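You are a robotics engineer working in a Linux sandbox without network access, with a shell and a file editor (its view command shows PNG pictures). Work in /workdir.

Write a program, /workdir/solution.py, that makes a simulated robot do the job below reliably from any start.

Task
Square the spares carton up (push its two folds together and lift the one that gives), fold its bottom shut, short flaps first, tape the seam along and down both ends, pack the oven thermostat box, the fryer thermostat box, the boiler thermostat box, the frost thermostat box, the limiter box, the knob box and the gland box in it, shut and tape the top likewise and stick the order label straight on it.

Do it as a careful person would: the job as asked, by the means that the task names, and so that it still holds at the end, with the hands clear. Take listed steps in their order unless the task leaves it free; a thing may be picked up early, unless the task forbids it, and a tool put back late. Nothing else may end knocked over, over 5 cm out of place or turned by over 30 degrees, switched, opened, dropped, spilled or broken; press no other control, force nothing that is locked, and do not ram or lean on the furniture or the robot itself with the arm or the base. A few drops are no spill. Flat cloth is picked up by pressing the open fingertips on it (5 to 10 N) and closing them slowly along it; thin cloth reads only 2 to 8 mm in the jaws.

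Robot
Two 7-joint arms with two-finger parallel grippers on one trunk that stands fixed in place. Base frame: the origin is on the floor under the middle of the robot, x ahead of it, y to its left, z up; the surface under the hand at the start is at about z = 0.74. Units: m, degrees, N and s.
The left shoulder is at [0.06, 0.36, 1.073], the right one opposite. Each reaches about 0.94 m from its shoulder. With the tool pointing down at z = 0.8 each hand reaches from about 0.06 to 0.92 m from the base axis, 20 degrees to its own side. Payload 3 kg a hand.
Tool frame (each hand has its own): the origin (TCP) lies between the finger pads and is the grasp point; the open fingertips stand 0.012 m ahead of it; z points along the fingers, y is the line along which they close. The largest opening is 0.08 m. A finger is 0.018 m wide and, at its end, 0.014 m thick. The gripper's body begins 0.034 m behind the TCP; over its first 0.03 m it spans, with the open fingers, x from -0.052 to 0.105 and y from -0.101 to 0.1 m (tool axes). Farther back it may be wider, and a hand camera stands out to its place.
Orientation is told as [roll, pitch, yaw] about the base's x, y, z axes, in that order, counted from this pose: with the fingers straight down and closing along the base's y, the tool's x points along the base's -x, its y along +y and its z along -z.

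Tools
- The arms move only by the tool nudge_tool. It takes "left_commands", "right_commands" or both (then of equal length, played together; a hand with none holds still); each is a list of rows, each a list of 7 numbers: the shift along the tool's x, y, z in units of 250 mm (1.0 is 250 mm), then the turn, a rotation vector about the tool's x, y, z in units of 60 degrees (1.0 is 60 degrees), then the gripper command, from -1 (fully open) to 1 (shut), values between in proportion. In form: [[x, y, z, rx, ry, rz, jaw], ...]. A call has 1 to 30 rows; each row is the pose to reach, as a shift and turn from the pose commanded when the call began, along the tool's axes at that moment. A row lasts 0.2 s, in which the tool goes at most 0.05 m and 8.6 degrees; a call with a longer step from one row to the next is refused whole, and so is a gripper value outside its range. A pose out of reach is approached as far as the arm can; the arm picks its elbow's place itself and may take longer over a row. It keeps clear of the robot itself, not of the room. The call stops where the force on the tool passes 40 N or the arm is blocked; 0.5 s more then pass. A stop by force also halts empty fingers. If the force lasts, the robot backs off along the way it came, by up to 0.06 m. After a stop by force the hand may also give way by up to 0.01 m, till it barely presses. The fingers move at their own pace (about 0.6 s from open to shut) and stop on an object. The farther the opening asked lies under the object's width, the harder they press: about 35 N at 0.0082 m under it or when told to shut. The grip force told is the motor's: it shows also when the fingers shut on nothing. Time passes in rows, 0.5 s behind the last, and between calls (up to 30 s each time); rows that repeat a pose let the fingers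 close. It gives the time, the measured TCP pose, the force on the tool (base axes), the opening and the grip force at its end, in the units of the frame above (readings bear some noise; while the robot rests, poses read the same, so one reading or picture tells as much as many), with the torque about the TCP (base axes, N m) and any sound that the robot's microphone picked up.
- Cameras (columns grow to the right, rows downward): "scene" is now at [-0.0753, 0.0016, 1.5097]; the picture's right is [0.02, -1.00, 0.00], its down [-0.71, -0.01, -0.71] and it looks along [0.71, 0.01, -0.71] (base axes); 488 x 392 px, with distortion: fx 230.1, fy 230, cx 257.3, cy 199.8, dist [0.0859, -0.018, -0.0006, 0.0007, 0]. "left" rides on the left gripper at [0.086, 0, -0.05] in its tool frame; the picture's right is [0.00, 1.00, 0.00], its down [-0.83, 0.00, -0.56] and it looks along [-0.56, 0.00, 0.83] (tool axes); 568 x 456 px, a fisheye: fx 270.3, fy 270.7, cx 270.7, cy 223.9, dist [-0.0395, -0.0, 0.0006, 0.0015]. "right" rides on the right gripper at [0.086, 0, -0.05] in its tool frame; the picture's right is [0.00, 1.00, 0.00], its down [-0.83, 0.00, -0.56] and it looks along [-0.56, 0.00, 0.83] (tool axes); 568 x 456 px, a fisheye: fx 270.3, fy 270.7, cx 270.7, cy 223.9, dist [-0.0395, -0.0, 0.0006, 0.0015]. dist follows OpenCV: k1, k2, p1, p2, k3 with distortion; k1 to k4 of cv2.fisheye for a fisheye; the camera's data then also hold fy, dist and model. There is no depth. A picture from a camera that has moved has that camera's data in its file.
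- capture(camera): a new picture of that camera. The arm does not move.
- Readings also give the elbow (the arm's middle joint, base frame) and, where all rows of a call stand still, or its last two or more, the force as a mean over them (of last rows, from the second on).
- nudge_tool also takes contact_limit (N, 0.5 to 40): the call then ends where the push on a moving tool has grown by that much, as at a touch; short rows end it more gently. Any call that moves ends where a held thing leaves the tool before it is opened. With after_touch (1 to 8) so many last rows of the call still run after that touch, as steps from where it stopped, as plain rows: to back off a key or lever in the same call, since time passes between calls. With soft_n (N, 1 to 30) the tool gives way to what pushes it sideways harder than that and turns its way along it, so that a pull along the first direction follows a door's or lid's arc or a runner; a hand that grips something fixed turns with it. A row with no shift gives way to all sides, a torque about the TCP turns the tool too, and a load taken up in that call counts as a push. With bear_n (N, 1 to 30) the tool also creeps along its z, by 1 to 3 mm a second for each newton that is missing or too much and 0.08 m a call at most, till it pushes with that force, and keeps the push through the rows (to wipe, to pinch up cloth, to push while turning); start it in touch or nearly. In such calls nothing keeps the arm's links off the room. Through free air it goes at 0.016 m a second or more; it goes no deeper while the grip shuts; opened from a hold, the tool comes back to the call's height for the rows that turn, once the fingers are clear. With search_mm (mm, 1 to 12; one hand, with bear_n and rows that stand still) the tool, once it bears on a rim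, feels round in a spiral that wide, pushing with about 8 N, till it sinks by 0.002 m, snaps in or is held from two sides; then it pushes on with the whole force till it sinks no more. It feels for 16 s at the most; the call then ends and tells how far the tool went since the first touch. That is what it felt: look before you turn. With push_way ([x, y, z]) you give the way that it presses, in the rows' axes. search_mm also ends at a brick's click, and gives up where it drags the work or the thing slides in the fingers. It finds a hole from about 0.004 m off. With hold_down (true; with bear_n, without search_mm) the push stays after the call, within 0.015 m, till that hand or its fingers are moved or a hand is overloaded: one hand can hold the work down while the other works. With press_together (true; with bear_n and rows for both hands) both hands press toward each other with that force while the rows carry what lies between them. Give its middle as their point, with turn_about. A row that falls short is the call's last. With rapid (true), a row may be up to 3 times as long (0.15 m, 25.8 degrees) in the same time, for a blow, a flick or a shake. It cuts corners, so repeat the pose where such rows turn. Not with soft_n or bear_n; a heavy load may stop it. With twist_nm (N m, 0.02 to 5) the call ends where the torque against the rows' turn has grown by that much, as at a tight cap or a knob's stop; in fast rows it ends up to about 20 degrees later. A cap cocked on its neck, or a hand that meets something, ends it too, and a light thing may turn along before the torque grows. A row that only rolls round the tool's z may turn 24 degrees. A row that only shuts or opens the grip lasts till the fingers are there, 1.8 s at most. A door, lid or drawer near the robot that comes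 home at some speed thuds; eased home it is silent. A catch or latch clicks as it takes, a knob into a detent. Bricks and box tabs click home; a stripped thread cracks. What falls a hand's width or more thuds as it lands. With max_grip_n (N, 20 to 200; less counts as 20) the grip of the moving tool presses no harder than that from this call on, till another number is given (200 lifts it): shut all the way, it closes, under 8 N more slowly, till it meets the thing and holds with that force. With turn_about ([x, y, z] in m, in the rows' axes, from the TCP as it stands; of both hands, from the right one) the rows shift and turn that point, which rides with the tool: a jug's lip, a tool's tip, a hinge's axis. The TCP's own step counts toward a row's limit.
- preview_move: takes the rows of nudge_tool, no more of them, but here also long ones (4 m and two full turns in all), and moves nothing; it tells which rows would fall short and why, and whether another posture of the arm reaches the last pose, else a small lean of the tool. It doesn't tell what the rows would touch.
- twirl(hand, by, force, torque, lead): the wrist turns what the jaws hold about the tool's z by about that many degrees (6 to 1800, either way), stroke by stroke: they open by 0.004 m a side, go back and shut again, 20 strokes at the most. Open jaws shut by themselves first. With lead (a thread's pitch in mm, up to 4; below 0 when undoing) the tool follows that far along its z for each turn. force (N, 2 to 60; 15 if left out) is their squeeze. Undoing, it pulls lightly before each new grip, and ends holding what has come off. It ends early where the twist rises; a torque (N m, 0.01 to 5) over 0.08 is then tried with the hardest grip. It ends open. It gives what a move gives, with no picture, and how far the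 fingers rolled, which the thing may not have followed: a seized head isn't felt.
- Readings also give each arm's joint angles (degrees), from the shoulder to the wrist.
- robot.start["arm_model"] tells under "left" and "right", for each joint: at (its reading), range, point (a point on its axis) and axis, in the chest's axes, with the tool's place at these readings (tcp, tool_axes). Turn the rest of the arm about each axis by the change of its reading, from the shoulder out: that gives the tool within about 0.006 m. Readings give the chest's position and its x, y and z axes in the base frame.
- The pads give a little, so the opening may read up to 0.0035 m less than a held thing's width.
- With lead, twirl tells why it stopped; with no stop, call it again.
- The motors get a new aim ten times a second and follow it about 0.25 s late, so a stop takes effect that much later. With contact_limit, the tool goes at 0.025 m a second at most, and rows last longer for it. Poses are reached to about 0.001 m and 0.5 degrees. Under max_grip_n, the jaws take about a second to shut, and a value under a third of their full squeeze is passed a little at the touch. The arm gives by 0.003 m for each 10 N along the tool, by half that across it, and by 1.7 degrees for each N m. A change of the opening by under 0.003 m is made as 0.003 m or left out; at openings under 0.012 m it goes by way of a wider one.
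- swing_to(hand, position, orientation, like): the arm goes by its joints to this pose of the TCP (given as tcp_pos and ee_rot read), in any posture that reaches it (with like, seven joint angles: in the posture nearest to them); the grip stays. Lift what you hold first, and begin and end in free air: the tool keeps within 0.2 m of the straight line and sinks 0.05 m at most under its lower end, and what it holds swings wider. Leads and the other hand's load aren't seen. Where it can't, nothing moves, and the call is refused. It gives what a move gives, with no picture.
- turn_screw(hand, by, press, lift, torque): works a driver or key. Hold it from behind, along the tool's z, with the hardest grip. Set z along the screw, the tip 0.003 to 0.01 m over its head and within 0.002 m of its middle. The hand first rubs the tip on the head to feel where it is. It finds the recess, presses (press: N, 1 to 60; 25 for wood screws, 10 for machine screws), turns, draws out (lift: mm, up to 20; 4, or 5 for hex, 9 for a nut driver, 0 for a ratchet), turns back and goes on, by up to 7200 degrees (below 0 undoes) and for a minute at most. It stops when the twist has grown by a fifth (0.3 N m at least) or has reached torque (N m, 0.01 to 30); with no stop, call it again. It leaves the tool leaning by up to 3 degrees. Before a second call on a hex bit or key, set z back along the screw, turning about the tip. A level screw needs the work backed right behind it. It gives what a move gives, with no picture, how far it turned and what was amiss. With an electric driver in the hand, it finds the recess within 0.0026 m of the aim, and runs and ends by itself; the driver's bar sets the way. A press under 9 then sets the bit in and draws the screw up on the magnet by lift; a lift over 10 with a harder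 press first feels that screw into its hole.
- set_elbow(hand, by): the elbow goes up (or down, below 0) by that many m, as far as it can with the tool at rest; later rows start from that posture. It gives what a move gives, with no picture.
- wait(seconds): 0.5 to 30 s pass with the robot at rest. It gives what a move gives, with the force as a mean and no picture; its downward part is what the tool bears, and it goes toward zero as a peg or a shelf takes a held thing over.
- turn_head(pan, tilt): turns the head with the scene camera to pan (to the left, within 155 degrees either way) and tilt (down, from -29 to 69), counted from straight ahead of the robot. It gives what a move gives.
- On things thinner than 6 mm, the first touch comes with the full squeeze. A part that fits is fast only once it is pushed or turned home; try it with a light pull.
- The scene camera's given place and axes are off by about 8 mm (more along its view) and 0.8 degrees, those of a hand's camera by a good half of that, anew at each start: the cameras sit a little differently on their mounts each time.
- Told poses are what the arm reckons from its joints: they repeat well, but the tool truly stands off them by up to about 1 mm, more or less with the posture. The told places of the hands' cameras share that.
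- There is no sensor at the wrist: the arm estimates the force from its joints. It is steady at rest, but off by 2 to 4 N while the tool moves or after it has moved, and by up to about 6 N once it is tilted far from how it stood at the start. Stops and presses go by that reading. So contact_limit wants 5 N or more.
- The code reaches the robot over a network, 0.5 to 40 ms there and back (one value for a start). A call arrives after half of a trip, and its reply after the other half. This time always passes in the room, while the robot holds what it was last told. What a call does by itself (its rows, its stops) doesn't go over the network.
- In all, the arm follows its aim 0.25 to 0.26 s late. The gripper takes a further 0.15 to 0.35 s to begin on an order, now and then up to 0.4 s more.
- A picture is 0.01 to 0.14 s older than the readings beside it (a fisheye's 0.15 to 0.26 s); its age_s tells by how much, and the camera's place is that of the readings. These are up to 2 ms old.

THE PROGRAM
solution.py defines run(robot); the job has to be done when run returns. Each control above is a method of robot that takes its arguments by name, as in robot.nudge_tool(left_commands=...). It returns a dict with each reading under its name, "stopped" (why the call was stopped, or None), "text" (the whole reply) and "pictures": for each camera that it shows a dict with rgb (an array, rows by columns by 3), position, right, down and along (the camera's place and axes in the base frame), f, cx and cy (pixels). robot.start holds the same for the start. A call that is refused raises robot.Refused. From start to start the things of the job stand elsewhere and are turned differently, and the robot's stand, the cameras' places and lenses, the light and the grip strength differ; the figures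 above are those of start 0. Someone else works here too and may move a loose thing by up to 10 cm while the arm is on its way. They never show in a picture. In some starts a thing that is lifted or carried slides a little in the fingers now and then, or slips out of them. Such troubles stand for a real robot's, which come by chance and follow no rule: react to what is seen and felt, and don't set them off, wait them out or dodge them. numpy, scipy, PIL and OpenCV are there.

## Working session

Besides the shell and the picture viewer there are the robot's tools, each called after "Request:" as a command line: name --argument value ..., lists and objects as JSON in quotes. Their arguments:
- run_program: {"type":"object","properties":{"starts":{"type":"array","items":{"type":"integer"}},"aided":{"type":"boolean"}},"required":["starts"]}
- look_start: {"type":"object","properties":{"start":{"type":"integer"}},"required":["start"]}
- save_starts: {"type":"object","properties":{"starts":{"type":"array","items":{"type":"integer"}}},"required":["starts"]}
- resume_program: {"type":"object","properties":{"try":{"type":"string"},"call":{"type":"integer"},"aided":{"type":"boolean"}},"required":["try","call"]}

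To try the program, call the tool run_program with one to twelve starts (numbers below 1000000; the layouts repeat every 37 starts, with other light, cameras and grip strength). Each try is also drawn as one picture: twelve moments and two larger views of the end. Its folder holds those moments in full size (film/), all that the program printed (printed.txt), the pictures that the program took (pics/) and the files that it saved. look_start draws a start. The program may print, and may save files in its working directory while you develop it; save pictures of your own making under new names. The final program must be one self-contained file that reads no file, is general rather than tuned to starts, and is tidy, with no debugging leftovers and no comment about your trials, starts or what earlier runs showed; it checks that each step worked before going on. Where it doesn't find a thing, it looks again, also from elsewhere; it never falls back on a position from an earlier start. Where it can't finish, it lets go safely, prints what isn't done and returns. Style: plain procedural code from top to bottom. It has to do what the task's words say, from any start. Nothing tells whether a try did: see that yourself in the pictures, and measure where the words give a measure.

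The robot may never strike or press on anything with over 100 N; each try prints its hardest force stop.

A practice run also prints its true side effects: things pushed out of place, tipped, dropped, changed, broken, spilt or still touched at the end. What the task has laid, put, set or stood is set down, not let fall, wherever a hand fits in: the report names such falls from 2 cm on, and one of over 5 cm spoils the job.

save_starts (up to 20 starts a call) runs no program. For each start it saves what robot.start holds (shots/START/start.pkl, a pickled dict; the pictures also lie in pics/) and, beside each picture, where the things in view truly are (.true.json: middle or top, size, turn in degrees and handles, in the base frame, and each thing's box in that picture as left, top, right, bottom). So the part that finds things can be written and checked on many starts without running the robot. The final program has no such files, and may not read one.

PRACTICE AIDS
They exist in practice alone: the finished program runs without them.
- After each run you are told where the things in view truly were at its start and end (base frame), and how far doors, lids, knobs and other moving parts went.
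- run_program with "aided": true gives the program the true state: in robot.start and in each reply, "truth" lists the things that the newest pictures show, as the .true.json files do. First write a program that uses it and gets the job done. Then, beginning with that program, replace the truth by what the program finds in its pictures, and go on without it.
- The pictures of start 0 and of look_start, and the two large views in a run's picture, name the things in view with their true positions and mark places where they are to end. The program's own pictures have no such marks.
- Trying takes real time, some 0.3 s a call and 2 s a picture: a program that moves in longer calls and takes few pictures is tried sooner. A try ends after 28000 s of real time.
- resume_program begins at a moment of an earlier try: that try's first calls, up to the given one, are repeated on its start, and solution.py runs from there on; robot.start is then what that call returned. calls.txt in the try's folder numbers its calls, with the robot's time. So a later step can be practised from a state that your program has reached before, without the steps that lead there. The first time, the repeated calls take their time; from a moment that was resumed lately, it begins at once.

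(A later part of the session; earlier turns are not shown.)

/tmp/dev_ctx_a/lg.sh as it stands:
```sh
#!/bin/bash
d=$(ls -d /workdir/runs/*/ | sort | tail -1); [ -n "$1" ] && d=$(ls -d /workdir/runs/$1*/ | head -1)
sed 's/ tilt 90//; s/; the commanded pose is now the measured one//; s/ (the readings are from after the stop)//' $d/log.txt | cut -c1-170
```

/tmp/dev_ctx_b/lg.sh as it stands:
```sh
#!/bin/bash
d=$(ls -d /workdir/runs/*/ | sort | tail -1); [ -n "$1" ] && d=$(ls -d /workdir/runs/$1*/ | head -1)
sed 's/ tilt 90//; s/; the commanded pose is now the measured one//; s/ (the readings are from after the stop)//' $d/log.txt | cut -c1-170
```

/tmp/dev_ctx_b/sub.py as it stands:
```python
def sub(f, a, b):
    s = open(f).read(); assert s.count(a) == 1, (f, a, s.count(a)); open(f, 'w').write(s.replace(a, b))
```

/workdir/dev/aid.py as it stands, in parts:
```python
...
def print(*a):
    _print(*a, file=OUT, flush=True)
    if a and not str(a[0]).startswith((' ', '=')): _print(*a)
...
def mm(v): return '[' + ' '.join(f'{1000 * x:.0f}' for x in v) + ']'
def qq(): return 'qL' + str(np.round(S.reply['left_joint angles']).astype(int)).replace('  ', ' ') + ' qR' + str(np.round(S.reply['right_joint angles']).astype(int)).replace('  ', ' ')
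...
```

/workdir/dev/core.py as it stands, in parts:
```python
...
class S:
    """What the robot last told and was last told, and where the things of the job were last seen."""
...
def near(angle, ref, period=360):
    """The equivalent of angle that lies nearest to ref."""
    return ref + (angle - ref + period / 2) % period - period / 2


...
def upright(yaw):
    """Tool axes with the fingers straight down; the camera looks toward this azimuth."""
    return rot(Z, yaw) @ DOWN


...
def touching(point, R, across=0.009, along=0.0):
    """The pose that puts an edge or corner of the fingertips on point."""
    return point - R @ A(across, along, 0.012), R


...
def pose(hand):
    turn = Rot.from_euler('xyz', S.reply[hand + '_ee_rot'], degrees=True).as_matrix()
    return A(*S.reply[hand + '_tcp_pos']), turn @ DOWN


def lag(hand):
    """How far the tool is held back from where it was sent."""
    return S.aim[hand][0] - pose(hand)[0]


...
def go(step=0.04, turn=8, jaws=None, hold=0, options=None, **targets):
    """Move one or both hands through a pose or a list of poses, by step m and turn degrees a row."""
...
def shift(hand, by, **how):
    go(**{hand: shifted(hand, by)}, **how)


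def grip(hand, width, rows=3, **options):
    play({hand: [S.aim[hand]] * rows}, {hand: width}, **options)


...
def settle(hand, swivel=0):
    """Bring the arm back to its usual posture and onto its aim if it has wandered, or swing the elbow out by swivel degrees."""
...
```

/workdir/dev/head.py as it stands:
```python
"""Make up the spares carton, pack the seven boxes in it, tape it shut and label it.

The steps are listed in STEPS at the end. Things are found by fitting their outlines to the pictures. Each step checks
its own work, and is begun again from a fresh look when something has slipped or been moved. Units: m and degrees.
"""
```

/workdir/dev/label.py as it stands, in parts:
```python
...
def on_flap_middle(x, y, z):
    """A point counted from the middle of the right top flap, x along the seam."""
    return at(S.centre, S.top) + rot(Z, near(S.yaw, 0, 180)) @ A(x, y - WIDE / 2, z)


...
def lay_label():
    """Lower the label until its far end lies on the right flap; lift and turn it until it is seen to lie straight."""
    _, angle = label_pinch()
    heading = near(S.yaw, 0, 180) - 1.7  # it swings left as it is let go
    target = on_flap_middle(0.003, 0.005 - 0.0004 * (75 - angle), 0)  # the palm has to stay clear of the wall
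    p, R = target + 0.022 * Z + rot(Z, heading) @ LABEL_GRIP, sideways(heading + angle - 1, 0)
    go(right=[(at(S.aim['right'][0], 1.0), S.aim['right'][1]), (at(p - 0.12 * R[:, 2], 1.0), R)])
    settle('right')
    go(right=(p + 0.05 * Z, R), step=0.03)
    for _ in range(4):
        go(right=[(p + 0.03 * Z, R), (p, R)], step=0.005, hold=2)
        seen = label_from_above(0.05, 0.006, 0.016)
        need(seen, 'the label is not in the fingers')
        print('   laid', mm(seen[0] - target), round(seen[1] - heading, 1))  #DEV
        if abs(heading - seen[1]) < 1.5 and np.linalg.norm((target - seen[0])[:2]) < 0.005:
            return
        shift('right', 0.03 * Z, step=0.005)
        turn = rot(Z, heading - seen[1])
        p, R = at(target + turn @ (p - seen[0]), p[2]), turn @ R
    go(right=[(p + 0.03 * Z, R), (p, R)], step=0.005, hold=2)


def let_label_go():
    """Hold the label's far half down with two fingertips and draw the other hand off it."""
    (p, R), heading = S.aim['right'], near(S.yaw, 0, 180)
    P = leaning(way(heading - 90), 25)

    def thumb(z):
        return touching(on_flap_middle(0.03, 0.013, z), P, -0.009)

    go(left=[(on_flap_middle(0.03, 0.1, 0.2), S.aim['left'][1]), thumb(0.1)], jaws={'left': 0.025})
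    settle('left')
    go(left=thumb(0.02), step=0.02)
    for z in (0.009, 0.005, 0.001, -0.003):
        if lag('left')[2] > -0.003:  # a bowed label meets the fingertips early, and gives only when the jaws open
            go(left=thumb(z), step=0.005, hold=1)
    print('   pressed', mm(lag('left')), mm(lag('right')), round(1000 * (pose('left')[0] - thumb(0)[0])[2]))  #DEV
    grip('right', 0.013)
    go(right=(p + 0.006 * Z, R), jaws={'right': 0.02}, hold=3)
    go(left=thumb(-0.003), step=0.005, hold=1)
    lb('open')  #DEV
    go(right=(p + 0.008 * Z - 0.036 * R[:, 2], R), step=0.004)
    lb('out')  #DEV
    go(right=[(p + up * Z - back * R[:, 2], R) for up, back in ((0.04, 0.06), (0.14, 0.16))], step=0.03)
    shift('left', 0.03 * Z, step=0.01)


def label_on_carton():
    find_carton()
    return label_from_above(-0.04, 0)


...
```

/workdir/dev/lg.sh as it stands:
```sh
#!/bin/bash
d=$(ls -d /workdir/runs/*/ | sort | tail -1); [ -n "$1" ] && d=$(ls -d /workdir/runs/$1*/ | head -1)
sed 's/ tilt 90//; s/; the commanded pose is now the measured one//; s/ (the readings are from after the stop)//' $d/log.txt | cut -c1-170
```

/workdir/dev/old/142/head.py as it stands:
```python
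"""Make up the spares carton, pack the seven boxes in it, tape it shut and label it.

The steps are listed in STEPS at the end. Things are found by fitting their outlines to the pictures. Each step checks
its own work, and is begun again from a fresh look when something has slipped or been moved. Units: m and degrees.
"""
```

Request:
resume_program --try "142_start446" --call 517 --aided true

```text
start 446: the program ran to its end; ended at 1027 s after 26 calls; force stops 0; side effects: none; picture: runs/145_start446/film.png
truly, at the start (base frame, m): spares carton middle [0.583, 0.099, 0.742], turned -86.0 degrees; oven thermostat box middle [0.821, 0.362, 0.76], turned -31.0 degrees; spares carton inside top [0.538, 0.096, 0.828], turned -86.0 degrees; fryer thermostat box middle [0.65, 0.484, 0.76], turned -33.0 degrees; boiler thermostat box middle [0.695, 0.362, 0.76], turned -1.0 degrees; frost thermostat box middle [0.571, 0.318, 0.76], turned 117.0 degrees; limiter box middle [0.529, 0.478, 0.758], turned -30.0 degrees; knob box middle [0.765, 0.271, 0.761], turned 177.0 degrees; gland box middle [0.706, 0.586, 0.755], turned 5.0 degrees; order label middle [0.592, -0.474, 0.815], turned -62.0 degrees; spares carton back top flap middle [0.688, -0.064, 0.752], turned to 0.0 degrees (shut 90.0, open 0.0); spares carton back wall middle [0.594, -0.07, 0.752], turned to 178.0 degrees (shut 90.0, open 0.0); spares carton back bottom flap middle [0.5, -0.077, 0.752], turned to 0.0 degrees (shut 90.0, open 0.0); spares carton front top flap middle [0.676, 0.105, 0.742], turned to 0.0 degrees (shut 90.0, open 0.0); spares carton left top flap middle [0.67, 0.14, 0.749], turned to 0.0 degrees (shut 90.0, open 0.0); spares carton left wall middle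 [0.58, 0.134, 0.749], turned to 2.0 degrees (shut 90.0, open 0.0)
truly, at the end (base frame, m): spares carton middle [0.635, 0.121, 0.792], turned 0.0 degrees; order label middle [0.632, -0.003, 0.845], turned -91.0 degrees; spares carton back top flap middle [0.636, -0.009, 0.843], turned to 90.2 degrees (shut 90.0, open 0.0); spares carton left top flap middle [0.557, 0.034, 0.839], turned to 89.9 degrees (shut 90.0, open 0.0); spares carton front top flap middle [0.635, 0.078, 0.843], turned to 90.2 degrees (shut 90.0, open 0.0); red tape gun middle [0.632, -0.27, 0.769], turned -9.0 degrees; spares carton right top flap middle [0.714, 0.035, 0.839], turned to 89.9 degrees (shut 90.0, open 0.0); label feeder middle [0.615, -0.462, 0.777], turned -62.0 degrees; spares carton left wall middle [0.514, 0.034, 0.792], turned to 89.8 degrees (shut 90.0, open 0.0); spares carton back wall middle [0.637, -0.052, 0.792], turned to 90.2 degrees (shut 90.0, open 0.0); spares carton right wall middle [0.758, 0.035, 0.792], turned to 89.8 degrees (shut 90.0, open 0.0)
truly, parts that move: spares carton back top flap turns from 90 (shut) to 0 (open) degrees: 0 at the start, 0 to 90.2 on the way, 90.2 at the end; spares carton back wall turns from 90 (shut) to 0 (open) degrees: 178 at the start, 90.2 to 178 on the way, 90.2 at the end; spares carton back bottom flap turns from 90 (shut) to 0 (open) degrees: 0 at the start, 0 to 0 on the way, 0 at the end; spares carton front top flap turns from 90 (shut) to 0 (open) degrees: 0 at the start, 0 to 90.2 on the way, 90.2 at the end; spares carton left top flap turns from 90 (shut) to 0 (open) degrees: 0 at the start, 0 to 90 on the way, 89.9 at the end; spares carton left wall turns from 90 (shut) to 0 (open) degrees: 2 at the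 start, 2 to 89.8 on the way, 89.8 at the end; spares carton right top flap turns from 90 (shut) to 0 (open) degrees: 90 at the start, 89.9 to 90 on the way, 89.9 at the end; spares carton right wall turns from 90 (shut) to 0 (open) degrees: 89.8 at the start, 89.8 to 89.8 on the way, 89.8 at the end
qL[ 26  38  6  81  -5  62 -147] qR[ -3 38 20 123 116 69 -77]
 hold ('[635 -3 857]', -1.0, 32, 0.87) lag [1 0 -5] [-0 0 0] F [-2.8 1.4 10.2] [0.0 -4.2 10.2] 
 13 ('[636 -3 859]', -1.0, 38, 0.874) lag [1 -0 -4] [-2 -0 -5] F [-2.0 1.0 8.5] [-1.6 -4.8 15.3] 
 20 ('[636 -3 860]', -1.0, 35, 0.876) lag [1 -0 -4] [-1 -0 -3] F [-2.2 1.1 8.8] [1.1 -4.5 17.5] 
 back ('[632 -3 845]', -1.0, 0, 0.845) lag [1 -0 -4] [1 -1 4] F [-3.0 1.1 9.3] [-1.7 -3.6 1.4] 
 away ('[632 -3 845]', -1.0, 0, 0.845) lag [1 0 -4] [1 -1 4] F [-1.9 1.6 8.2] [-2.2 -3.4 2.0] 
 up ('[632 -3 845]', -1.0, 0, 0.845) lag [1 -0 1] [1 -1 5] F [0.5 0.5 0.8] [-2.1 -3.1 2.2] 
(array([ 0.63161786, -0.00218383,  0.        ]), np.float64(-0.6019539595653356))
 end ('[632 -3 845]', -1.0, 0, 0.845) lag [-0 -1 0] [-0 -0 0] F [1.8 1.8 2.1] [-0.2 -3.0 1.8]
```

```bash
cd /workdir/dev; PYTHONPATH=. python3 - <<'E'
from sub import sub
src = open('label.py').read()
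a, b = src.index('def let_label_go():'), src.index('def label_on_carton():')
new = '''def let_label_go():
    """Hold the label's far end down with a fingertip at either side, so that it cannot turn, and draw the other hand off it."""
    (p, R), P = S.aim['right'], upright(near(S.yaw, 0, 180) - 180)

    def holding(z):
        return touching(on_flap_middle(0.05, 0.004, z), P, 0)

    go(left=[(on_flap_middle(0.05, 0.06, 0.22), P), holding(0.1)], jaws={'left': 0.036})
    settle('left')
    go(left=holding(0.02), step=0.02)
    for z in (0.005, 0.001, -0.003):
        if lag('left')[2] > -0.003:
            go(left=holding(z), step=0.005, hold=1)
    print('   pressed', mm(lag('left')), mm(lag('right')), round(1000 * (pose('left')[0] - holding(0)[0])[2]), qq())  #DEV
    grip('right', 0.013)
    go(right=(p + 0.006 * Z, R), jaws={'right': 0.02}, hold=3)
    go(right=(p + 0.008 * Z - 0.036 * R[:, 2], R), step=0.004)
    go(right=[(p + up * Z - back * R[:, 2], R) for up, back in ((0.04, 0.06), (0.14, 0.16))], step=0.03)
    shift('left', 0.03 * Z, step=0.01)


'''
open('label.py', 'w').write(src[:a] + new + src[b:])
sub('label.py', "heading = near(S.yaw, 0, 180) - 1.7  # it swings left as it is let go", "heading = near(S.yaw, 0, 180) - 0.7  # with one end raised it looks turned to the right")
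E
cat pack.py
```

```text
# ---------------------------------------------------------------- the boxes

BITE, HOVER = 0.005, 0.09  # depth of a grip; distance of the last look
# Places in the carton: the row, the hand's tilt (to reach toward the left end), and how far along it goes in and sets down.
SLOTS = (1, 30, 0.033, 0.047), (-1, 30, 0.033, 0.047), (1, 0, 0, -0.017), (-1, 0, 0, -0.017)
Grasp = namedtuple('Grasp', 'hand turn lean skew spare offset')


def hand_points(width):
    """Points on the outside of a hand, in its tool frame."""
    fingers = [(x, side * (width / 2 + y), z) for x in np.linspace(-0.009, 0.009, 5) for side in (-1, 1)
               for y, z in ((0, 0.012), (0.014, 0.012), (0.015, -0.01), (0.022, -0.03))]
    body = [(side * x, y, z) for side in (-1, 1) for x, z in ((0.022, -0.034), (0.032, -0.1)) for y in np.linspace(-0.1, 0.1, 9)]
    fittings = [(x, y, z) for x in (-0.052, 0.07, 0.108) for y in (-0.02, 0.02) for z in (-0.046, -0.088)]
    wrist = [(0.055 * cos(a), 0.055 * sin(a), z) for a in range(0, 360, 45) for z in (-0.12, -0.2)]
    return np.array(fingers + body + fittings + wrist)


def clearance(points, blocks):
    """The least gap between these points and the table or the blocks."""
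    gaps = [points[:, 2].min() - TABLE]
    for centre, yaw, size in blocks:
        local = np.abs((points - at(centre, TABLE)) @ rot(Z, yaw))
        gaps.append((local - A(0.5, 0.5, 1) * size).max(axis=1).min())
    return min(gaps)


def span(box, grasp):
    """How wide a box is between the jaws."""
    return box.size[0 if grasp.turn % 180 else 1] / cos(grasp.skew) + 0.018 * abs(sin(grasp.skew))


def grasp_pose(box, grasp):
    """The pose and the opening with which the hand comes to a box."""
    yaw = box.yaw + grasp.turn + grasp.skew
    R = rot(way(yaw - 90), grasp.lean) @ upright(yaw)
    depth = 0.01 if grasp.lean else BITE
    return at(box.centre, TABLE + box.size[2] - depth) - grasp.offset * way(yaw), R, min(0.08, span(box, grasp) + grasp.spare)


def can_grasp(box, grasp, blocks):
    p, R, width = grasp_pose(box, grasp)
    side = SIDE[grasp.hand]
    arm = p - at(SHOULDER[grasp.hand], 1.073)
    if not -228 < side * split(grasp.hand, R)[1] < 95 or np.linalg.norm(arm - 0.22 * R[:, 2]) > 0.84 or np.linalg.norm(arm) > 0.945:
        return False
    points = np.vstack([hand_points(width) - back * Z for back in (0, 0.03, 0.06, HOVER)]) @ R.T + p
    farther = p + 0.005 * unit(at(arm, 0))
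    return clearance(points, blocks) > grasp.spare / 5 and all(posture(grasp.hand, farther + up * Z, R) is not None for up in (0, 0.1))


def packing_grasp(box, others):
    """An upright grasp across the narrow side, off its middle by as much as the hand needs in the carton, or None."""
    turns = sorted((-90, 90), key=lambda turn: abs(near(box.yaw + turn, -60) + 60))
    grasps = (Grasp('left', turn, 0, 0, spare, box.size[1] / 2 - 0.023) for spare in (0.018, 0.01) for turn in turns)
    return next((grasp for grasp in grasps if can_grasp(box, grasp, others + [packing_carton()])), None)


def any_grasps(box):
    """Every way to pick a box up, the surest first."""
    hands = [hand for hand in SIDE if hand == 'left' or (box.centre[1] < 0.1 and S.top is None)]
    leans, offsets = (0, 15, -15, 28, -28, 33, -45, 45, -56, 56), (0, 0.011, -0.011, 0.02, -0.02, 0.026, -0.026, 0.033, -0.033)
    grasps = map(Grasp._make, product(hands, (-90, 90, 0, 180), leans, (0, 12, -12, 24, -24), (0.018, 0.008, 0.004), offsets))
    grasps = [g for g in grasps if abs(g.offset) + 0.026 * abs(sin(g.skew)) < box.size[1 if g.turn % 180 else 0] / 2 - 0.0035]
    tight = {g: min(g.spare, 0.08 - span(box, g)) for g in grasps}
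    return sorted((g for g in grasps if tight[g] > 0.0035), key=lambda g: (
        abs(g.lean) + 1.5 * abs(g.skew) + 70 * (g.hand == 'right') + 4000 * (0.018 - tight[g]) + 2000 * abs(g.offset)))


def flat_block(height=0.04):
    return Block(S.flat, S.flat[2], (0.41, 0.275, height))


def packing_carton():
    return Block(S.centre if S.top else S.spot, 0, (2 * WIDE + 0.04, 2 * LONG + 0.02, 0.195))


def beside(name):
    return [box for other, box in S.boxes.items() if other != name]


def plan_move(name, obstacles, barred):
    """A grasp and a free place for a box, or None: a place outside the barred discs from which it can be packed,
    or else a halt on the way at which the left hand has less far to reach for it."""
    box, others, grasps = S.boxes[name], beside(name), {}
    table = [A(x, y, 0) for x in np.arange(S.corner[0] + 0.06, 0.86, 0.02) for y in np.arange(S.corner[1] - 0.06, -0.1, -0.02)]
    ring = np.array([at(0.055 * way(angle), TABLE + 0.005) for angle in range(0, 360, 30)])

    def room(p):
        return min([0.12] + [np.linalg.norm(p - other.centre) for other in others] + [np.linalg.norm(p - q) - r + 0.12 for q, r in barred])

    def reach(p):
        return np.linalg.norm(p - SHOULDER['left'])

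    for grasp in any_grasps(box):
        if len(grasps) < 6 and grasp[:3] not in grasps and can_grasp(box, grasp, others + obstacles):
            grasps[grasp[:3]] = grasp
    places = [p for p in table if p[1] > 0.2 and room(p) > 0.09]
    places.sort(key=lambda p: 0.01 * np.linalg.norm(p - A(0.62, 0.42, 0)) - room(p))
    halts = sorted((p for p in table if reach(p) < reach(box.centre) - 0.04 and clearance(p + ring, others + obstacles) > 0), key=reach)
    for grasp, spots in product(grasps.values(), (places, halts)):
        for p, facing in product(spots, (-90, -60, -30, 0, -120, -150, 180, 30, 60)):
            moved = Block(p, facing - grasp.turn, box.size)
            if can_grasp(moved, grasp._replace(skew=0), others + obstacles) and (spots is halts or packing_grasp(moved, others)):
                return grasp, moved
    return None


def holds_box(hand):
    return S.jaw[hand] == 0 and opening(hand) > 0.024


def pick(name, grasp):
    """Come up to a box, look once more and take it; False if it lies otherwise than was thought."""
    hand, box = grasp.hand, S.boxes[name]
    p, R, width = grasp_pose(box, grasp)
    over(hand, p - HOVER * R[:, 2], R, width)
    go(**{hand: (p - HOVER * R[:, 2], R)}, step=0.03, hold=1)
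    share, seen = box_in(look(hand), name, around(box.centre, 0.13))
    chk_box(name, share, seen, 0.002)  #DEV
    need(share > 0.5, f'the {name} box is not where it was')
    seen = S.boxes[name] = seen._replace(yaw=near(seen.yaw, box.yaw, 90 if seen.size[1] - seen.size[0] < 0.003 else 180))
    if np.linalg.norm(seen.centre - box.centre) > 0.01 or abs(seen.yaw - box.yaw) > 10 or not np.allclose(seen.size, box.size, atol=0.003):
        return False
    p, R, width = grasp_pose(seen, grasp)
    go(**{hand: (p - 0.03 * R[:, 2], R)}, step=0.015)
    go(**{hand: (p, R)}, step=0.006, hold=1, options={'contact_limit': 10})
    grip(hand, 0, 2, max_grip_n=20)
    print('   gripped', name, opening(hand), S.reply['clock'])  #DEV
    need(-0.009 < opening(hand) - box.size[0 if grasp.turn % 180 else 1] < 0.016, f'the {name} box is not in the jaws')
    shift(hand, 0.06 * Z, step=0.015)
    return True


def lower(hand, most):
    """Go down until what is held touches."""
    with suppress(Trouble):
        shift(hand, -most * Z, step=0.002, options={'contact_limit': 8})


def set_down(name, grasp, place):
    """Put the held box on the table."""
    hand, (p, R, width) = grasp.hand, grasp_pose(place, grasp._replace(skew=0))
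    over(hand, p, R)
    go(**{hand: (p + 0.016 * Z, R)}, step=0.02)
    lower(hand, 0.018)
    st('placed')  #DEV
    grip(hand, width, max_grip_n=200)
    shift(hand, 0.06 * Z, step=0.015)
    S.boxes[name] = place


def stow(name, grasp):
    """Set the held box down on a free place in the carton, else on a pile that leaves it room under the flaps."""
    need(see_carton(look('right', 'scene')) is not None, 'the carton is not where it was')
    width, _, height = S.boxes[name].size
    slot = S.piles.index(0) if 0 in S.piles else min((0, 3, 2, 1), key=lambda slot: max(0.09, S.piles[slot] + height))
    hand, along, (row, tilt, middle, end) = grasp.hand, way(near(S.yaw, 90, 180)), SLOTS[slot]
    across = row * np.cross(along, Z)
    R = rot(np.cross(along, Z), tilt) @ upright(azimuth(across))

    def inside(s, z):
        return at(S.centre + 0.028 * across + s * along, z), R

    low = TABLE + 2 * CARD + S.piles[slot] + width / 2 * sin(tilt) + (height - BITE) * cos(tilt)
    over(hand, *inside(middle, ABOVE), swivel=40)
    try:
        go(**{hand: [inside(middle, ABOVE), inside(middle, low + 0.06), inside(end, low + 0.014)]}, step=0.02)
    except Trouble:
        if pose(hand)[0][2] > low + 0.03:
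            S.piles[slot] += 0.04 * (holds_box(hand) and pose(hand)[0][2] < low + 0.07)  # something lies there already
            raise
    lower(hand, S.aim[hand][0][2] - low + 0.003)
    st('set'); print('   set', opening(hand), round(pose(hand)[0][2] - low, 4), bool(S.reply['stopped']))  #DEV
    grip(hand, width + 0.01, max_grip_n=200)
    del S.boxes[name]
    S.piles[slot] += height
    shift(hand, -0.012 * R[:, 2], step=0.004, jaws={hand: width + (0.024 if tilt else 0.01)})
    shift(hand, -0.018 * R[:, 2], step=0.006)
    go(**{hand: [inside(middle, low + 0.06), inside(middle, ABOVE)]}, step=0.03)
    show_boxes()  #DEV


def transfer(name, grasp, put, *where):
    """Pick a box up and put it somewhere. After a mishap it is put back if it is still held, and else looked for."""
    hand = grasp.hand
    if hand == 'right':
        park()
    try:
        if pick(name, grasp):
            put(name, grasp, *where)
    except Trouble as trouble:
        print(f'The {name} box: {trouble}')
        if holds_box(hand):
            go(**{hand: (at(S.aim[hand][0], ABOVE), S.aim[hand][1])}, step=0.02)
            set_down(name, grasp, S.boxes[name])
        elif S.top and clearance(at(pose(hand)[0], 0.85)[None], [packing_carton()]) < 0:
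            S.boxes.pop(name, None)
            with suppress(Trouble):  # unless it is seen on the table, it lies in the carton
                find_boxes([name], 0.8)
        else:
            if S.jaw[hand] == 0:
                grip(hand, 0.08, max_grip_n=200)
            shift(hand, 0.02 * Z, step=0.01)
            if hand == 'right':
                park()
            find_boxes(list(S.boxes))
    if hand == 'right':
        park()


def clear_away():
    """Move the boxes that are in the way of the carton or out of an upright hand's reach."""
    obstacles = [flat_block(0.016), Block(S.gun[0] + rot(Z, S.gun[1]) @ HUB, S.gun[1], (0.1, 0.1, 0.058))]
    barred = [(S.spot, 0.265), (at(S.flat, 0) - 0.205 * way(S.flat[2]), 0.09)]

    def in_the_way(box):
        return any(np.linalg.norm(box.centre - q) < r - 0.02 for q, r in barred)

    for _ in range(5):
        for name in sorted(S.boxes, key=lambda name: np.linalg.norm(S.boxes[name].centre - S.spot)):
            box = S.boxes[name]
            if in_the_way(box) or not packing_grasp(box, []):
                plan = plan_move(name, obstacles, barred)
                print('   move', name, plan and (tuple(plan[0]), mm(plan[1].centre), plan[1].yaw))  #DEV
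                if plan:
                    transfer(name, plan[0], set_down, plan[1])
                elif box.centre[1] < 0.1:
                    barred[2:] = [(A(0.57, 0.3, 0), 0.15)]  # make room where both hands reach


def pack(name):
    """Put one box into the carton, if need be by way of another place."""
    for _ in range(8):
        grasp = packing_grasp(S.boxes[name], beside(name))
        if grasp:
            transfer(name, grasp, stow)
        else:
            plan = plan_move(name, [packing_carton()], [(S.centre, 0.265)])
            need(plan, f'the {name} box cannot be reached')
            print('   move', name, tuple(plan[0]))  #DEV
            transfer(name, plan[0], set_down, plan[1])
        if name not in S.boxes:
            return
    raise Trouble(f'the {name} box could not be picked up')
```

```bash
cd /workdir/dev; ./lg.sh 142_start419 | head -70 | cut -c1-200
```

```text
== 0 find the things call 0 t 0
   settle left (array([   3.,   42.,   41.,   70.,  -27.,   78., -138.]), array([  30.,   35.,    0.,   71.,    0.,   74., -150.])) [0 1 0]
   settle left (array([ 18., -37., -32., 144., -20.,  70.,  -1.]), array([-18., -31.,   0., 145.,   0.,  66., -18.])) [0 0 -0]
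   cameras 0.96 [0 2 0 6 0 -12] [-3 5 5 -1 8 5] [-2 0 1 -1 -5 1]
   flat [652 -26] -68.9 err [-1 -0] 0.1
   corner [505 590 0]
   gun [741 -346] -5.8 1.00 err [2 -0] 0.2
   label [685 -495] -28.7 0.98 err [1 -0] 0.3
== 1 square the carton up call 33 t 54
   settle left False [1 -0 -1]
   BOX gland 0.86 [924 363] err [-6 0] -2 False 0 11
   move boiler thermostat (('right', 180, -56, 0, 0.008, 0), '[565 230 0]', -330)
   gripped boiler thermostat 0.0724 84.9
   settle right (array([  23.,   30.,   29.,  103., -108.,   24.,  -72.]), array([  95.,   42.,  -55.,  112.,  -24.,  -12., -120.])) [0 -0 -0]
   settle right (array([ 33., -44., -43., 143., -29.,  74.,   7.]), array([-18., -31.,   0., 145.,   0.,  66., -18.])) [-2 1 -1]
   move fryer thermostat (('left', 90, -28, 0, 0.018, 0), '[805 350 0]', -180)
   gripped fryer thermostat 0.0509 131.7
   move gland (('left', 90, -28, 0, 0.018, 0), '[845 510 0]', -210)
   BOX gland 1.00 [927 363] err [-3 -0] 0 False 0 14
   gripped gland 0.045 163.7
   move boiler thermostat (('left', -90, 0, 0, 0.018, 0), '[665 530 0]', 0)
   gripped boiler thermostat 0.0507 188.3
The boiler thermostat box: stopped in row 5 (left hand): the held thing left the tool
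   gun [742 -345] -5.7 1.00 err [3 0] 0.3
   folds 0.52 [-3 4] 0.3
   touch 0.0069
   strain 0.0083
   elbow left None qL[ -8  19  32 135  56  14 -101] qR[-26 45 41 97 -8 52 -99] [0 0 -0]
   elbow right None qL[ -8  19  32 135  56  14 -101] qR[ -2  37  12  97  18  53 -115] [-0 1 2]
   elbow left None qL[ -4  17  26 131  87  25 -128] qR[ -8  38  18  94  29  63 -120] [0 0 -0]
   elbow left None qL[ -6  21  29 126 107  37 -146] qR[ -14  42  27  93  43  71 -125] [-0 -2 -0]
   elbow right None qL[ -6  21  29 126 107  37 -146] qR[ -6  40  16  92  50  75 -128] [-1 2 2]
   carton [-2 1] 87.6 sk13 0.98 err [-0 -0] 0.6
== 2 fold the bottom shut call 132 t 270
   carton [-2 1] 87.6 sk13 0.97 err [-0 -0] 0.6
   shorts [0.05 0.04]
   carton [-2 1] 87.8 sk0 1.00 err [0 -0] 0.8
   shorts [0.03 0.02]
   flaps [ 1. -0.] {'lbf': 47, 'rbf': 50}
fold_flaps: stopped in row 7 (left hand): the force on the tool passed its limit at 40 N
   TROUBLE call 147 t 304 ['fold_flaps:1791', 'crease_long:993', 'curl:982'] qL[ -8 30 20 111 76 66 47] qR[ -1 27  9 116 83 69 47]
   settle left False [2 0 1]
   settle right False [2 -1 2]
   carton [31 -18] 94.8 sk-2 1.00 err [-0 -1] -0.2
   shorts [2.15 1.92]
   carton [31 -18] 93.0 sk-2 1.00 err [0 -1] -2.0
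   carton [-0 0] 89.9 sk-2 0.96 err [-0 -0] -2.1
   shorts [2.41 1.  ]
   flaps [33. -0.] {'rbf': 83, 'lbf': 88}
   carton [-10 1] 88.9 sk-1 1.00 err [0 -0] -1.1
   shorts [2.6  2.27]
   flaps [34. 44.] {'lbf': 86, 'rbf': 87}
== 3 tape the bottom call 181 t 357
   carton [-10 1] 89.2 sk-1 1.00 err [0 -0] -0.8
   turned F [0 -0 0] [4 2 5] lag [-0 0 -0] [0 0 0] th=90 lbf=86 rbf=87 fbf=34 bbf=43 [635 -10 921] 0.0
   carton [0 1] -0.1 sk-1 1.00 err [-0 1] -0.1
   gun [743 -346] -5.7 1.00 err [3 -0] 0.3
   aside 0.02
   gun gripped [-38 18 0] -6.0 0 0.0219
   force 41.0
   settle right (array([ 9., 48.,  8., 55., 68., 69., 80.]), array([16., 48., -4., 54., 77., 74., 79.])) [-0 0 0]
tape_seam: stopped in row 1 (right hand): the held thing left the tool
   TROUBLE call 212 t 409 ['tape_seam:1802', 'tape:1559', 'roll:1552'] qL[-24 25  9 111 68 89 43] qR[14 48 0 55 75 72 78]
   carton [-63 1] 4.8 sk-1 1.00 err [-0 0] 0.8
   turned F [-0 0 1] [4 2 4] lag [0 0 0] [1 0 -1] th=90  [575 138 921] 0.0
   handle ('[1056 -19 789]', array([162.,   9.,   7.]), array([0.77, 0.36], dtype=float32)) 0.72
   handle ('[931 -18 774]', array([-6.,  8., -5.]), array([0.82, 0.26], dtype=float32)) 0.53
put_gun_back: the tape gun has fallen where the hand cannot get at it
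   TROUBLE call 241 t 457 ['put_gun_back:1529', 'find_gun:1447'] qL[-24 25  9 111 68 90 43] qR[ 30 39 -17 66 11 77 14]
   handle ('[881 -11 770]', array([-7.,  4., -4.]), array([0.73, 0.06], dtype=float32)) 0.5
```

```bash
cd /workdir/dev; grep -c "move .* None" /workdir/runs/142_start419/log.txt; grep -n "move\|box:" /workdir/runs/142_start419/log.txt | cut -c1-120; PYTHONPATH=. python3 - <<'E'
from sub import sub
sub('pack.py', "    for _ in range(5):\n        for name in sorted", "    for _ in range(9):\n        for name in sorted")
E
cat gun.py
```

```text
0
12:   move boiler thermostat (('right', 180, -56, 0, 0.008, 0), '[565 230 0]', -330)
16:   move fryer thermostat (('left', 90, -28, 0, 0.018, 0), '[805 350 0]', -180)
18:   move gland (('left', 90, -28, 0, 0.018, 0), '[845 510 0]', -210)
21:   move boiler thermostat (('left', -90, 0, 0, 0.018, 0), '[665 530 0]', 0)
23:The boiler thermostat box: stopped in row 5 (left hand): the held thing left the tool; the commanded pose is now the 


# ---------------------------------------------------------------- the tape gun

ROLLER, ROLLER_R = A(-0.182, -0.035, 0), 0.0125  # the roller's middle, from the grip, and its radius
BRACE = rot(Y, -19)  # with the hand tilted so, the handle's tail rests under the wrist and the gun cannot tip
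TAIL = 0.052  # how far the roller goes down each end of the carton


def pried():
    """By how many degrees the gun's handle has levered the jaws apart."""
    return max(0, (opening('right') - 0.022) / 0.00033)


def holds_gun():
    return S.armed and 0.017 < opening('right') < 0.034


def gun_grip(z):
    return at(S.gun[0], z), upright(S.gun[1]) @ BRACE


def feeder():
    """The label feeder, and the label that stands out from it."""
    middle, heading = S.label
    return [Block(middle + 0.026 * way(heading), heading, (0.118, 0.12, 0.076)), Block(middle, heading, (0.114, 0.076, 0.076))]


def shut_carton():
    return Block(S.centre, S.yaw, (2 * (LONG + CARD), 2 * (WIDE + CARD), S.top + 0.06 - TABLE))


def handle_grasp(middle, yaw):
    """A pose in which the right hand gets at the handle of the fallen gun."""
    blocks = feeder() + [shut_carton(), Block(middle + 0.15 * way(yaw), yaw, (0.15, 0.1, 0.11))]
    for roll, along, (twist, lean) in product((0, 20, -20, 35, -35), (0.03, 0, -0.03), ((0, -19), (180, 25), (180, 45), (0, 10), (0, 35))):
        p, R = at(middle + along * way(yaw), max(middle[2], 0.77)), rot(way(yaw), roll) @ upright(yaw + twist) @ rot(Y, lean)
        points = np.vstack([hand_points(0.06) - back * Z for back in (0, 0.04, 0.08)]) @ R.T + p
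        route = p + 0.01 * X, p + 0.12 * Z, drawn_in('right', p - 0.08 * R[:, 2], 1.05) + 0.02 * X
        if clearance(points, blocks) > 0.002 and all(posture('right', q, R) is not None for q in route):
            print('   grasp', roll, along, twist, lean)  #DEV
            return p, R
    raise Trouble('the tape gun has fallen where the hand cannot get at it')


def push_carton_off():
    find_carton()
    (x, y, _), to, low = S.centre, S.spot[1] + 0.15, S.top - 0.015
    push = (y - 0.19, ABOVE), (y - 0.19, low), (to - WIDE - CARD, low), (to - 0.2, ABOVE)
    go(right=[touching(A(x, *place), leaning(Y, 55)) for place in push], jaws={'right': 0.06}, step=0.015)
    S.centre = A(x, max(y, to), 0)
    st('turned')  #DEV


def fetch_gun():
    """Make room and carry the fallen gun there; if it lies there already, tip it onto its next side."""
    if S.centre[1] < S.spot[1] + 0.13:
        push_carton_off()
    free = A(0.56, S.spot[1] - 0.12, 0)
    views = look_down('right', free + 0.15 * X)
    middle, yaw = find_on_right('tape gun', handle_in, views)
    middle, yaw = handle_in(look_down('right', middle, 0, 1.05) + views) or (middle, yaw)
    p, R = handle_grasp(middle, yaw)
    over('right', p - 0.08 * R[:, 2], R, 0.06, height=1.05)
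    go(right=(p - 0.08 * R[:, 2], R))
    go(right=(p, R), step=0.008, hold=1, options={'contact_limit': 12})
    grip('right', 0, 4, max_grip_n=200)
    print('   pinched', opening('right')); snap('gun pinched', 'scene')  #DEV
    need(0.017 < opening('right') < 0.042, 'the tape gun was not in the jaws')
    to, turned = at(free + rot(Z, -yaw) @ (p - middle), p[2]), rot(Z, -yaw) @ R
    if np.linalg.norm(at(middle, 0) - free) < 0.1 and abs(yaw) < 30:
        tip, height = (78, 0.832) if opening('right') < 0.027 else (50, 0.812)
        go(right=[(at(to, 0.8), turned), (at(to, height), rot(X, tip) @ turned)], step=0.01, turn=5, hold=1)
    else:
        go(right=[(p + 0.12 * Z, R), (A(p[0], to[1], p[2] + 0.12), R), (to + 0.12 * Z, turned)], step=0.02)
        go(right=(to + 0.004 * Z, turned), step=0.008, hold=1)
    snap('gun down', 'scene')  #DEV
    grip('right', 0.07)
    shift('right', -0.08 * S.aim['right'][1][:, 2], step=0.02)
    snap('gun left', 'scene')  #DEV
    S.gun = free + 0.045 * X, 0


def find_gun():
    """Where the gun lies; one that has fallen far off or on a wrong side is set right first."""
    for _ in range(6):
        place, yaw = S.gun
        views = look_down('right', place + 0.04 * way(yaw), yaw, 0.97)
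        with suppress(Trouble):
            S.gun, S.label = find_on_right('tape gun', gun_in, views), label_in(views) or S.label
            if np.linalg.norm(S.gun[0] - place) < 0.12:
                return S.gun
        need(S.home and S.top, 'the tape gun is not to be seen')
        fetch_gun()
    raise Trouble('the tape gun does not lie hub up')


def slide_gun(to, heading):
    """Shift the gun along the table by the top of its handle."""
    place, yaw = S.gun
    over('right', place, upright(yaw), 0.042, height=0.95)
    go(right=(at(place, 0.82), upright(yaw)), step=0.03)
    go(right=(at(place, 0.787), upright(yaw)), step=0.01, hold=1, options={'contact_limit': 12})
    grip('right', 0, max_grip_n=200)
    need(0.015 < opening('right') < 0.026, 'the tape gun was not in the jaws')
    go(right=(at(to, 0.787), upright(heading)), step=0.006, turn=3, hold=1)
    grip('right', 0.042)
    shift('right', 0.04 * Z)
    S.gun = to, heading


def clear_the_fold():
    """Slide the gun off if its roll lies where the right hand comes down on the flat carton's fold."""
    def room(place, yaw):
        gap, aside, _ = (place + rot(Z, yaw) @ HUB - at(S.flat, 0)) @ rot(Z, S.flat[2]) - A(LONG + WIDE, -0.018, 0)
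        return np.hypot(max(gap - 0.038, 0), max(abs(aside) - 0.036, 0)) - 0.053

    def free(place, yaw):
        rim = [HUB + 0.053 * way(angle) for angle in range(0, 360, 30)]
        rest = A((-0.11, 0.011, 0), (-0.11, -0.011, 0), (0, -0.044, 0), (0.1, -0.042, 0), (0.19, -0.046, 0))
        return clearance(at(place, 0.76) + np.vstack([rim, rest]) @ rot(Z, yaw).T, feeder() + [flat_block()]) > 0.004

    place, yaw = find_gun()
    if room(place, yaw) < 0.003:
        moves = sorted(product(np.arange(-0.1, 0.11, 0.02), np.arange(-0.06, 0.005, 0.01), (0, -10, -20, -30)),
                       key=lambda move: np.hypot(*move[:2]) - 0.001 * move[2])
        places = ((place + A(x, y, 0), yaw + turn) for x, y, turn in moves)
        to = next((to for to in places if room(*to) > 0.012 and free(*to)), None)
        print('   gun off', to and (mm(to[0] - place), to[1] - yaw))  #DEV
        need(to, 'the tape gun is in the way')
        S.home = S.home or S.gun
        slide_gun(*to)


def take_gun():
    """Pick the gun up, after sliding it aside if the palm would meet the label feeder."""
    place, yaw = find_gun()
    S.home = S.home or S.gun
    (p, R), leftward = gun_grip(0.769), way(yaw + 90)
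    aside = next((d for d in np.arange(0, 0.06, 0.01) if clearance(hand_points(0.06) @ R.T + p + d * leftward, feeder()) > 0.006), 0.06)
    print('   aside', aside)  #DEV
    if aside:
        slide_gun(place + aside * leftward, yaw)
    else:
        over('right', place, upright(yaw), 0.06, height=0.95)
    go(right=gun_grip(0.815), jaws={'right': 0.06})
    go(right=gun_grip(0.769), step=0.012, hold=1, options={'contact_limit': 12})
    grip('right', 0, 4, max_grip_n=200)
    S.armed = 0.017 < opening('right') < 0.026
    need(S.armed, 'the tape gun was not in the jaws')
    snap('gun gripped', 'scene'); print('   force', S.reply['right_finger_force'])  #DEV
    go(right=gun_grip(0.95), step=0.02)
    need(holds_gun(), 'the tape gun slipped out')


def lay_gun_down():
    p, R = S.aim['right']
    high = max(p[2], S.top + 0.25)
    go(right=[(at(p, high), R), (A(np.clip(p[0], 0.52, 0.7), min(p[1], S.centre[1] - 0.2), high), R)])
    settle('right')
    go(right=[gun_grip(1.02), gun_grip(0.85)])
    go(right=gun_grip(0.79), step=0.012)
    snap('gun back', 'scene')  #DEV
    p, R = gun_grip(0.7695)
    with suppress(Trouble):
        go(right=(p - 0.002 * way(S.gun[1]), R), step=0.005, hold=1)
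    grip('right', 0.06)
    S.armed = False
    shift('right', 0.06 * Z)


def put_gun_back():
    """Lay the gun down where it was picked up, and slide it to where it belongs."""
    if holds_gun():
        lay_gun_down()
    place, yaw = find_gun()
    if np.linalg.norm(place - S.home[0]) > 0.015 or abs(yaw - S.home[1]) > 10:
        slide_gun(*S.home)
    S.home = None


def tape():
    """Run the gun up the far end, along the seam and down the near end, and cut the tape there. Tells if the strip stayed whole."""
    centre, top, along = S.centre, S.top, way(near(S.yaw, 0, 180))
    end, leftward, roller = LONG + CARD, np.cross(Z, along), ROLLER.copy()
    wall, now = end + ROLLER_R, A(end + 0.03, 0.03, 3, 0)
    twist = np.clip(azimuth(centre - SHOULDER['right']) - azimuth(along) - 34, 0, 3)  # keeps the forearm off its stop at the near end

    def gun(x, z, slope, sag):
        R = rot(Z, twist * slope / 96) @ rot(leftward, -slope) @ np.column_stack([Z, along, leftward])
        return at(centre + x * along, top + z) - R @ roller, R @ BRACE @ rot(Z, -sag)

    def roll(*keys, step=0.005, sag=0.0):
        rows, S.heard = [], ''
        for key in np.column_stack([keys, np.full(len(keys), sag)]):
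            count = max(np.linalg.norm(key[:2] - now[:2]) / step, abs(key[2:] - now[2:]).sum() / 5, 1)
            rows.extend(np.linspace(now, key, int(np.ceil(count)) + 1)[1:])
            now[:] = key
        play({'right': [gun(*row) for row in rows + rows[-1:]]})
        print('  ', np.round(now[:2] * 1000), np.round(now[2:]), opening('right'), np.round(1000 * lag('right'), 1), S.heard[7:], '|', *np.round(S.reply['right_joint angles']).astype(int))  #DEV
        return S.heard

    p, R = gun(*now)
    go(right=[(at(S.aim['right'][0], 1.12), S.aim['right'][1]), (p - 0.16 * leftward + 0.03 * Z, R), (p, R)])
    settle('right', -4)
    roll((end + 0.03, -TAIL, 3), step=0.02)
    go(left=(at(centre + 0.08 * along + 0.3 * leftward, top + 0.13), leaning(-leftward, 88)), hold=1)
    slide = slide_in_jaws(look('left'))
    need(abs(slide) < 0.012, 'the tape gun has slid in the jaws')
    roller[0] += slide * (abs(slide) > 0.003)
    hold_shut()
    creep = np.interp(S.reply['right_finger_force'], (20, 38), (0.012, 0.002))  # a weak grip yields and has to be followed up
    for press in (0.018, 0.024, 0.03):
        roll((end + 0.03, now[1], 3), (end + 0.03, -TAIL, 3), step=0.02)
        roll((wall - press, -TAIL, 3), step=0.003)
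        if 'rip' in roll((wall - press - creep, -0.008, 3)):
            break
    else:
        raise Trouble('the tape did not stick')
    sounds = roll((wall - 0.02, 0.0145, 3), (end - 0.012, 0.007, 10))
    for _ in range(3):
        slack = 0.005 + lag('right')[2]
        if abs(slack) > 0.0015:
            roller[0] += slack
            sounds += roll((now[0] - 0.002, 0.007, 10))
    sounds += roll((end - 0.07, 0.007, 10))

    R = leaning(-leftward, 58)
    stand = touching(at(centre - 0.035 * along + 0.056 * leftward, top), R, -0.009)[0]
    shift('left', 0.04 * Z, step=0.01)
    go(left=[(at(centre - 0.115 * along + 0.17 * leftward, top + 0.1), S.aim['left'][1]), (stand + 0.05 * Z, R)], jaws={'left': 0.08})
    go(left=(stand - 0.008 * Z, R), step=0.008, hold=1)  # no harder, or the empty carton sways on its open flaps
    sounds += roll((0.008 - end, 0.007, 10), step=0.012)
    whole = 'rip' in S.heard

    clear = -wall - 0.013  # round the edge, on which the roller would catch
    sounds += roll((-end - 0.005, 0.0155, 10), (clear, 0.0135, 10), (clear, 0.0095, 50), (clear, 0.001, 96), step=0.01)
    sag = pried()
    roll((clear, -0.0065, 96), step=0.004, sag=sag)
    free, down = lag('right'), ''
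    for touch in np.arange(-0.0085, 0.02, 0.0015) - wall:
        stuck = 'rip' in down
        down += roll((touch, -0.0065, 96), step=0.004, sag=sag)
        if stuck or (lag('right') - free) @ along > (0.001 if 'rip' in down else 0.002):
            break
    early = 0.002 - wall - touch
    if early > 0.004:  # the gun has crept out of the jaws by that much
        roller[0] -= early
        now[0] = touch = touch + early
    down += roll((touch, -0.035, 96), sag=sag)
    whole &= 'rip' in down and 'snap' not in sounds + down
    sounds = roll((touch, 0.003 - TAIL, 96), sag=sag)
    sag = pried()
    sounds += roll((touch - 0.001, 0.001 - TAIL, 62), sag=sag)
    for slope, deeper in ((48, 0), (44, 0), (40, 0), (37, 0), (35, 0.002), (33, 0.005), (33, 0.009)):
        sounds += roll((touch - 0.001 + deeper, now[1] - 0.0006, slope), sag=sag)
        if slope <= 40 and sounds.rfind('snap') > sounds.rfind('rip'):
            break
    need('snap' in sounds or not whole, 'the tape was not cut')
    roll((-end - 0.06, now[1], slope), step=0.008, sag=sag)
    elbows_up('right')
    roll((-end - 0.045, 0.03, 8), step=0.02)
    shift('left', 0.05 * Z, step=0.01)
    st('taped', 'bt'[S.top < 0.9]); print('   whole', whole)  #DEV
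    return whole
```

```bash
cd /workdir/dev; ./b.py; cp /workdir/solution.py sol_146.py; grep -c "#DEV" /workdir/solution.py; python3 -m pyflakes /workdir/solution.py 2>&1 | head
```

```text
unused set()
1725 lines; longest 140 ; over 140: 0
0
python3.13: No module named pyflakes
```

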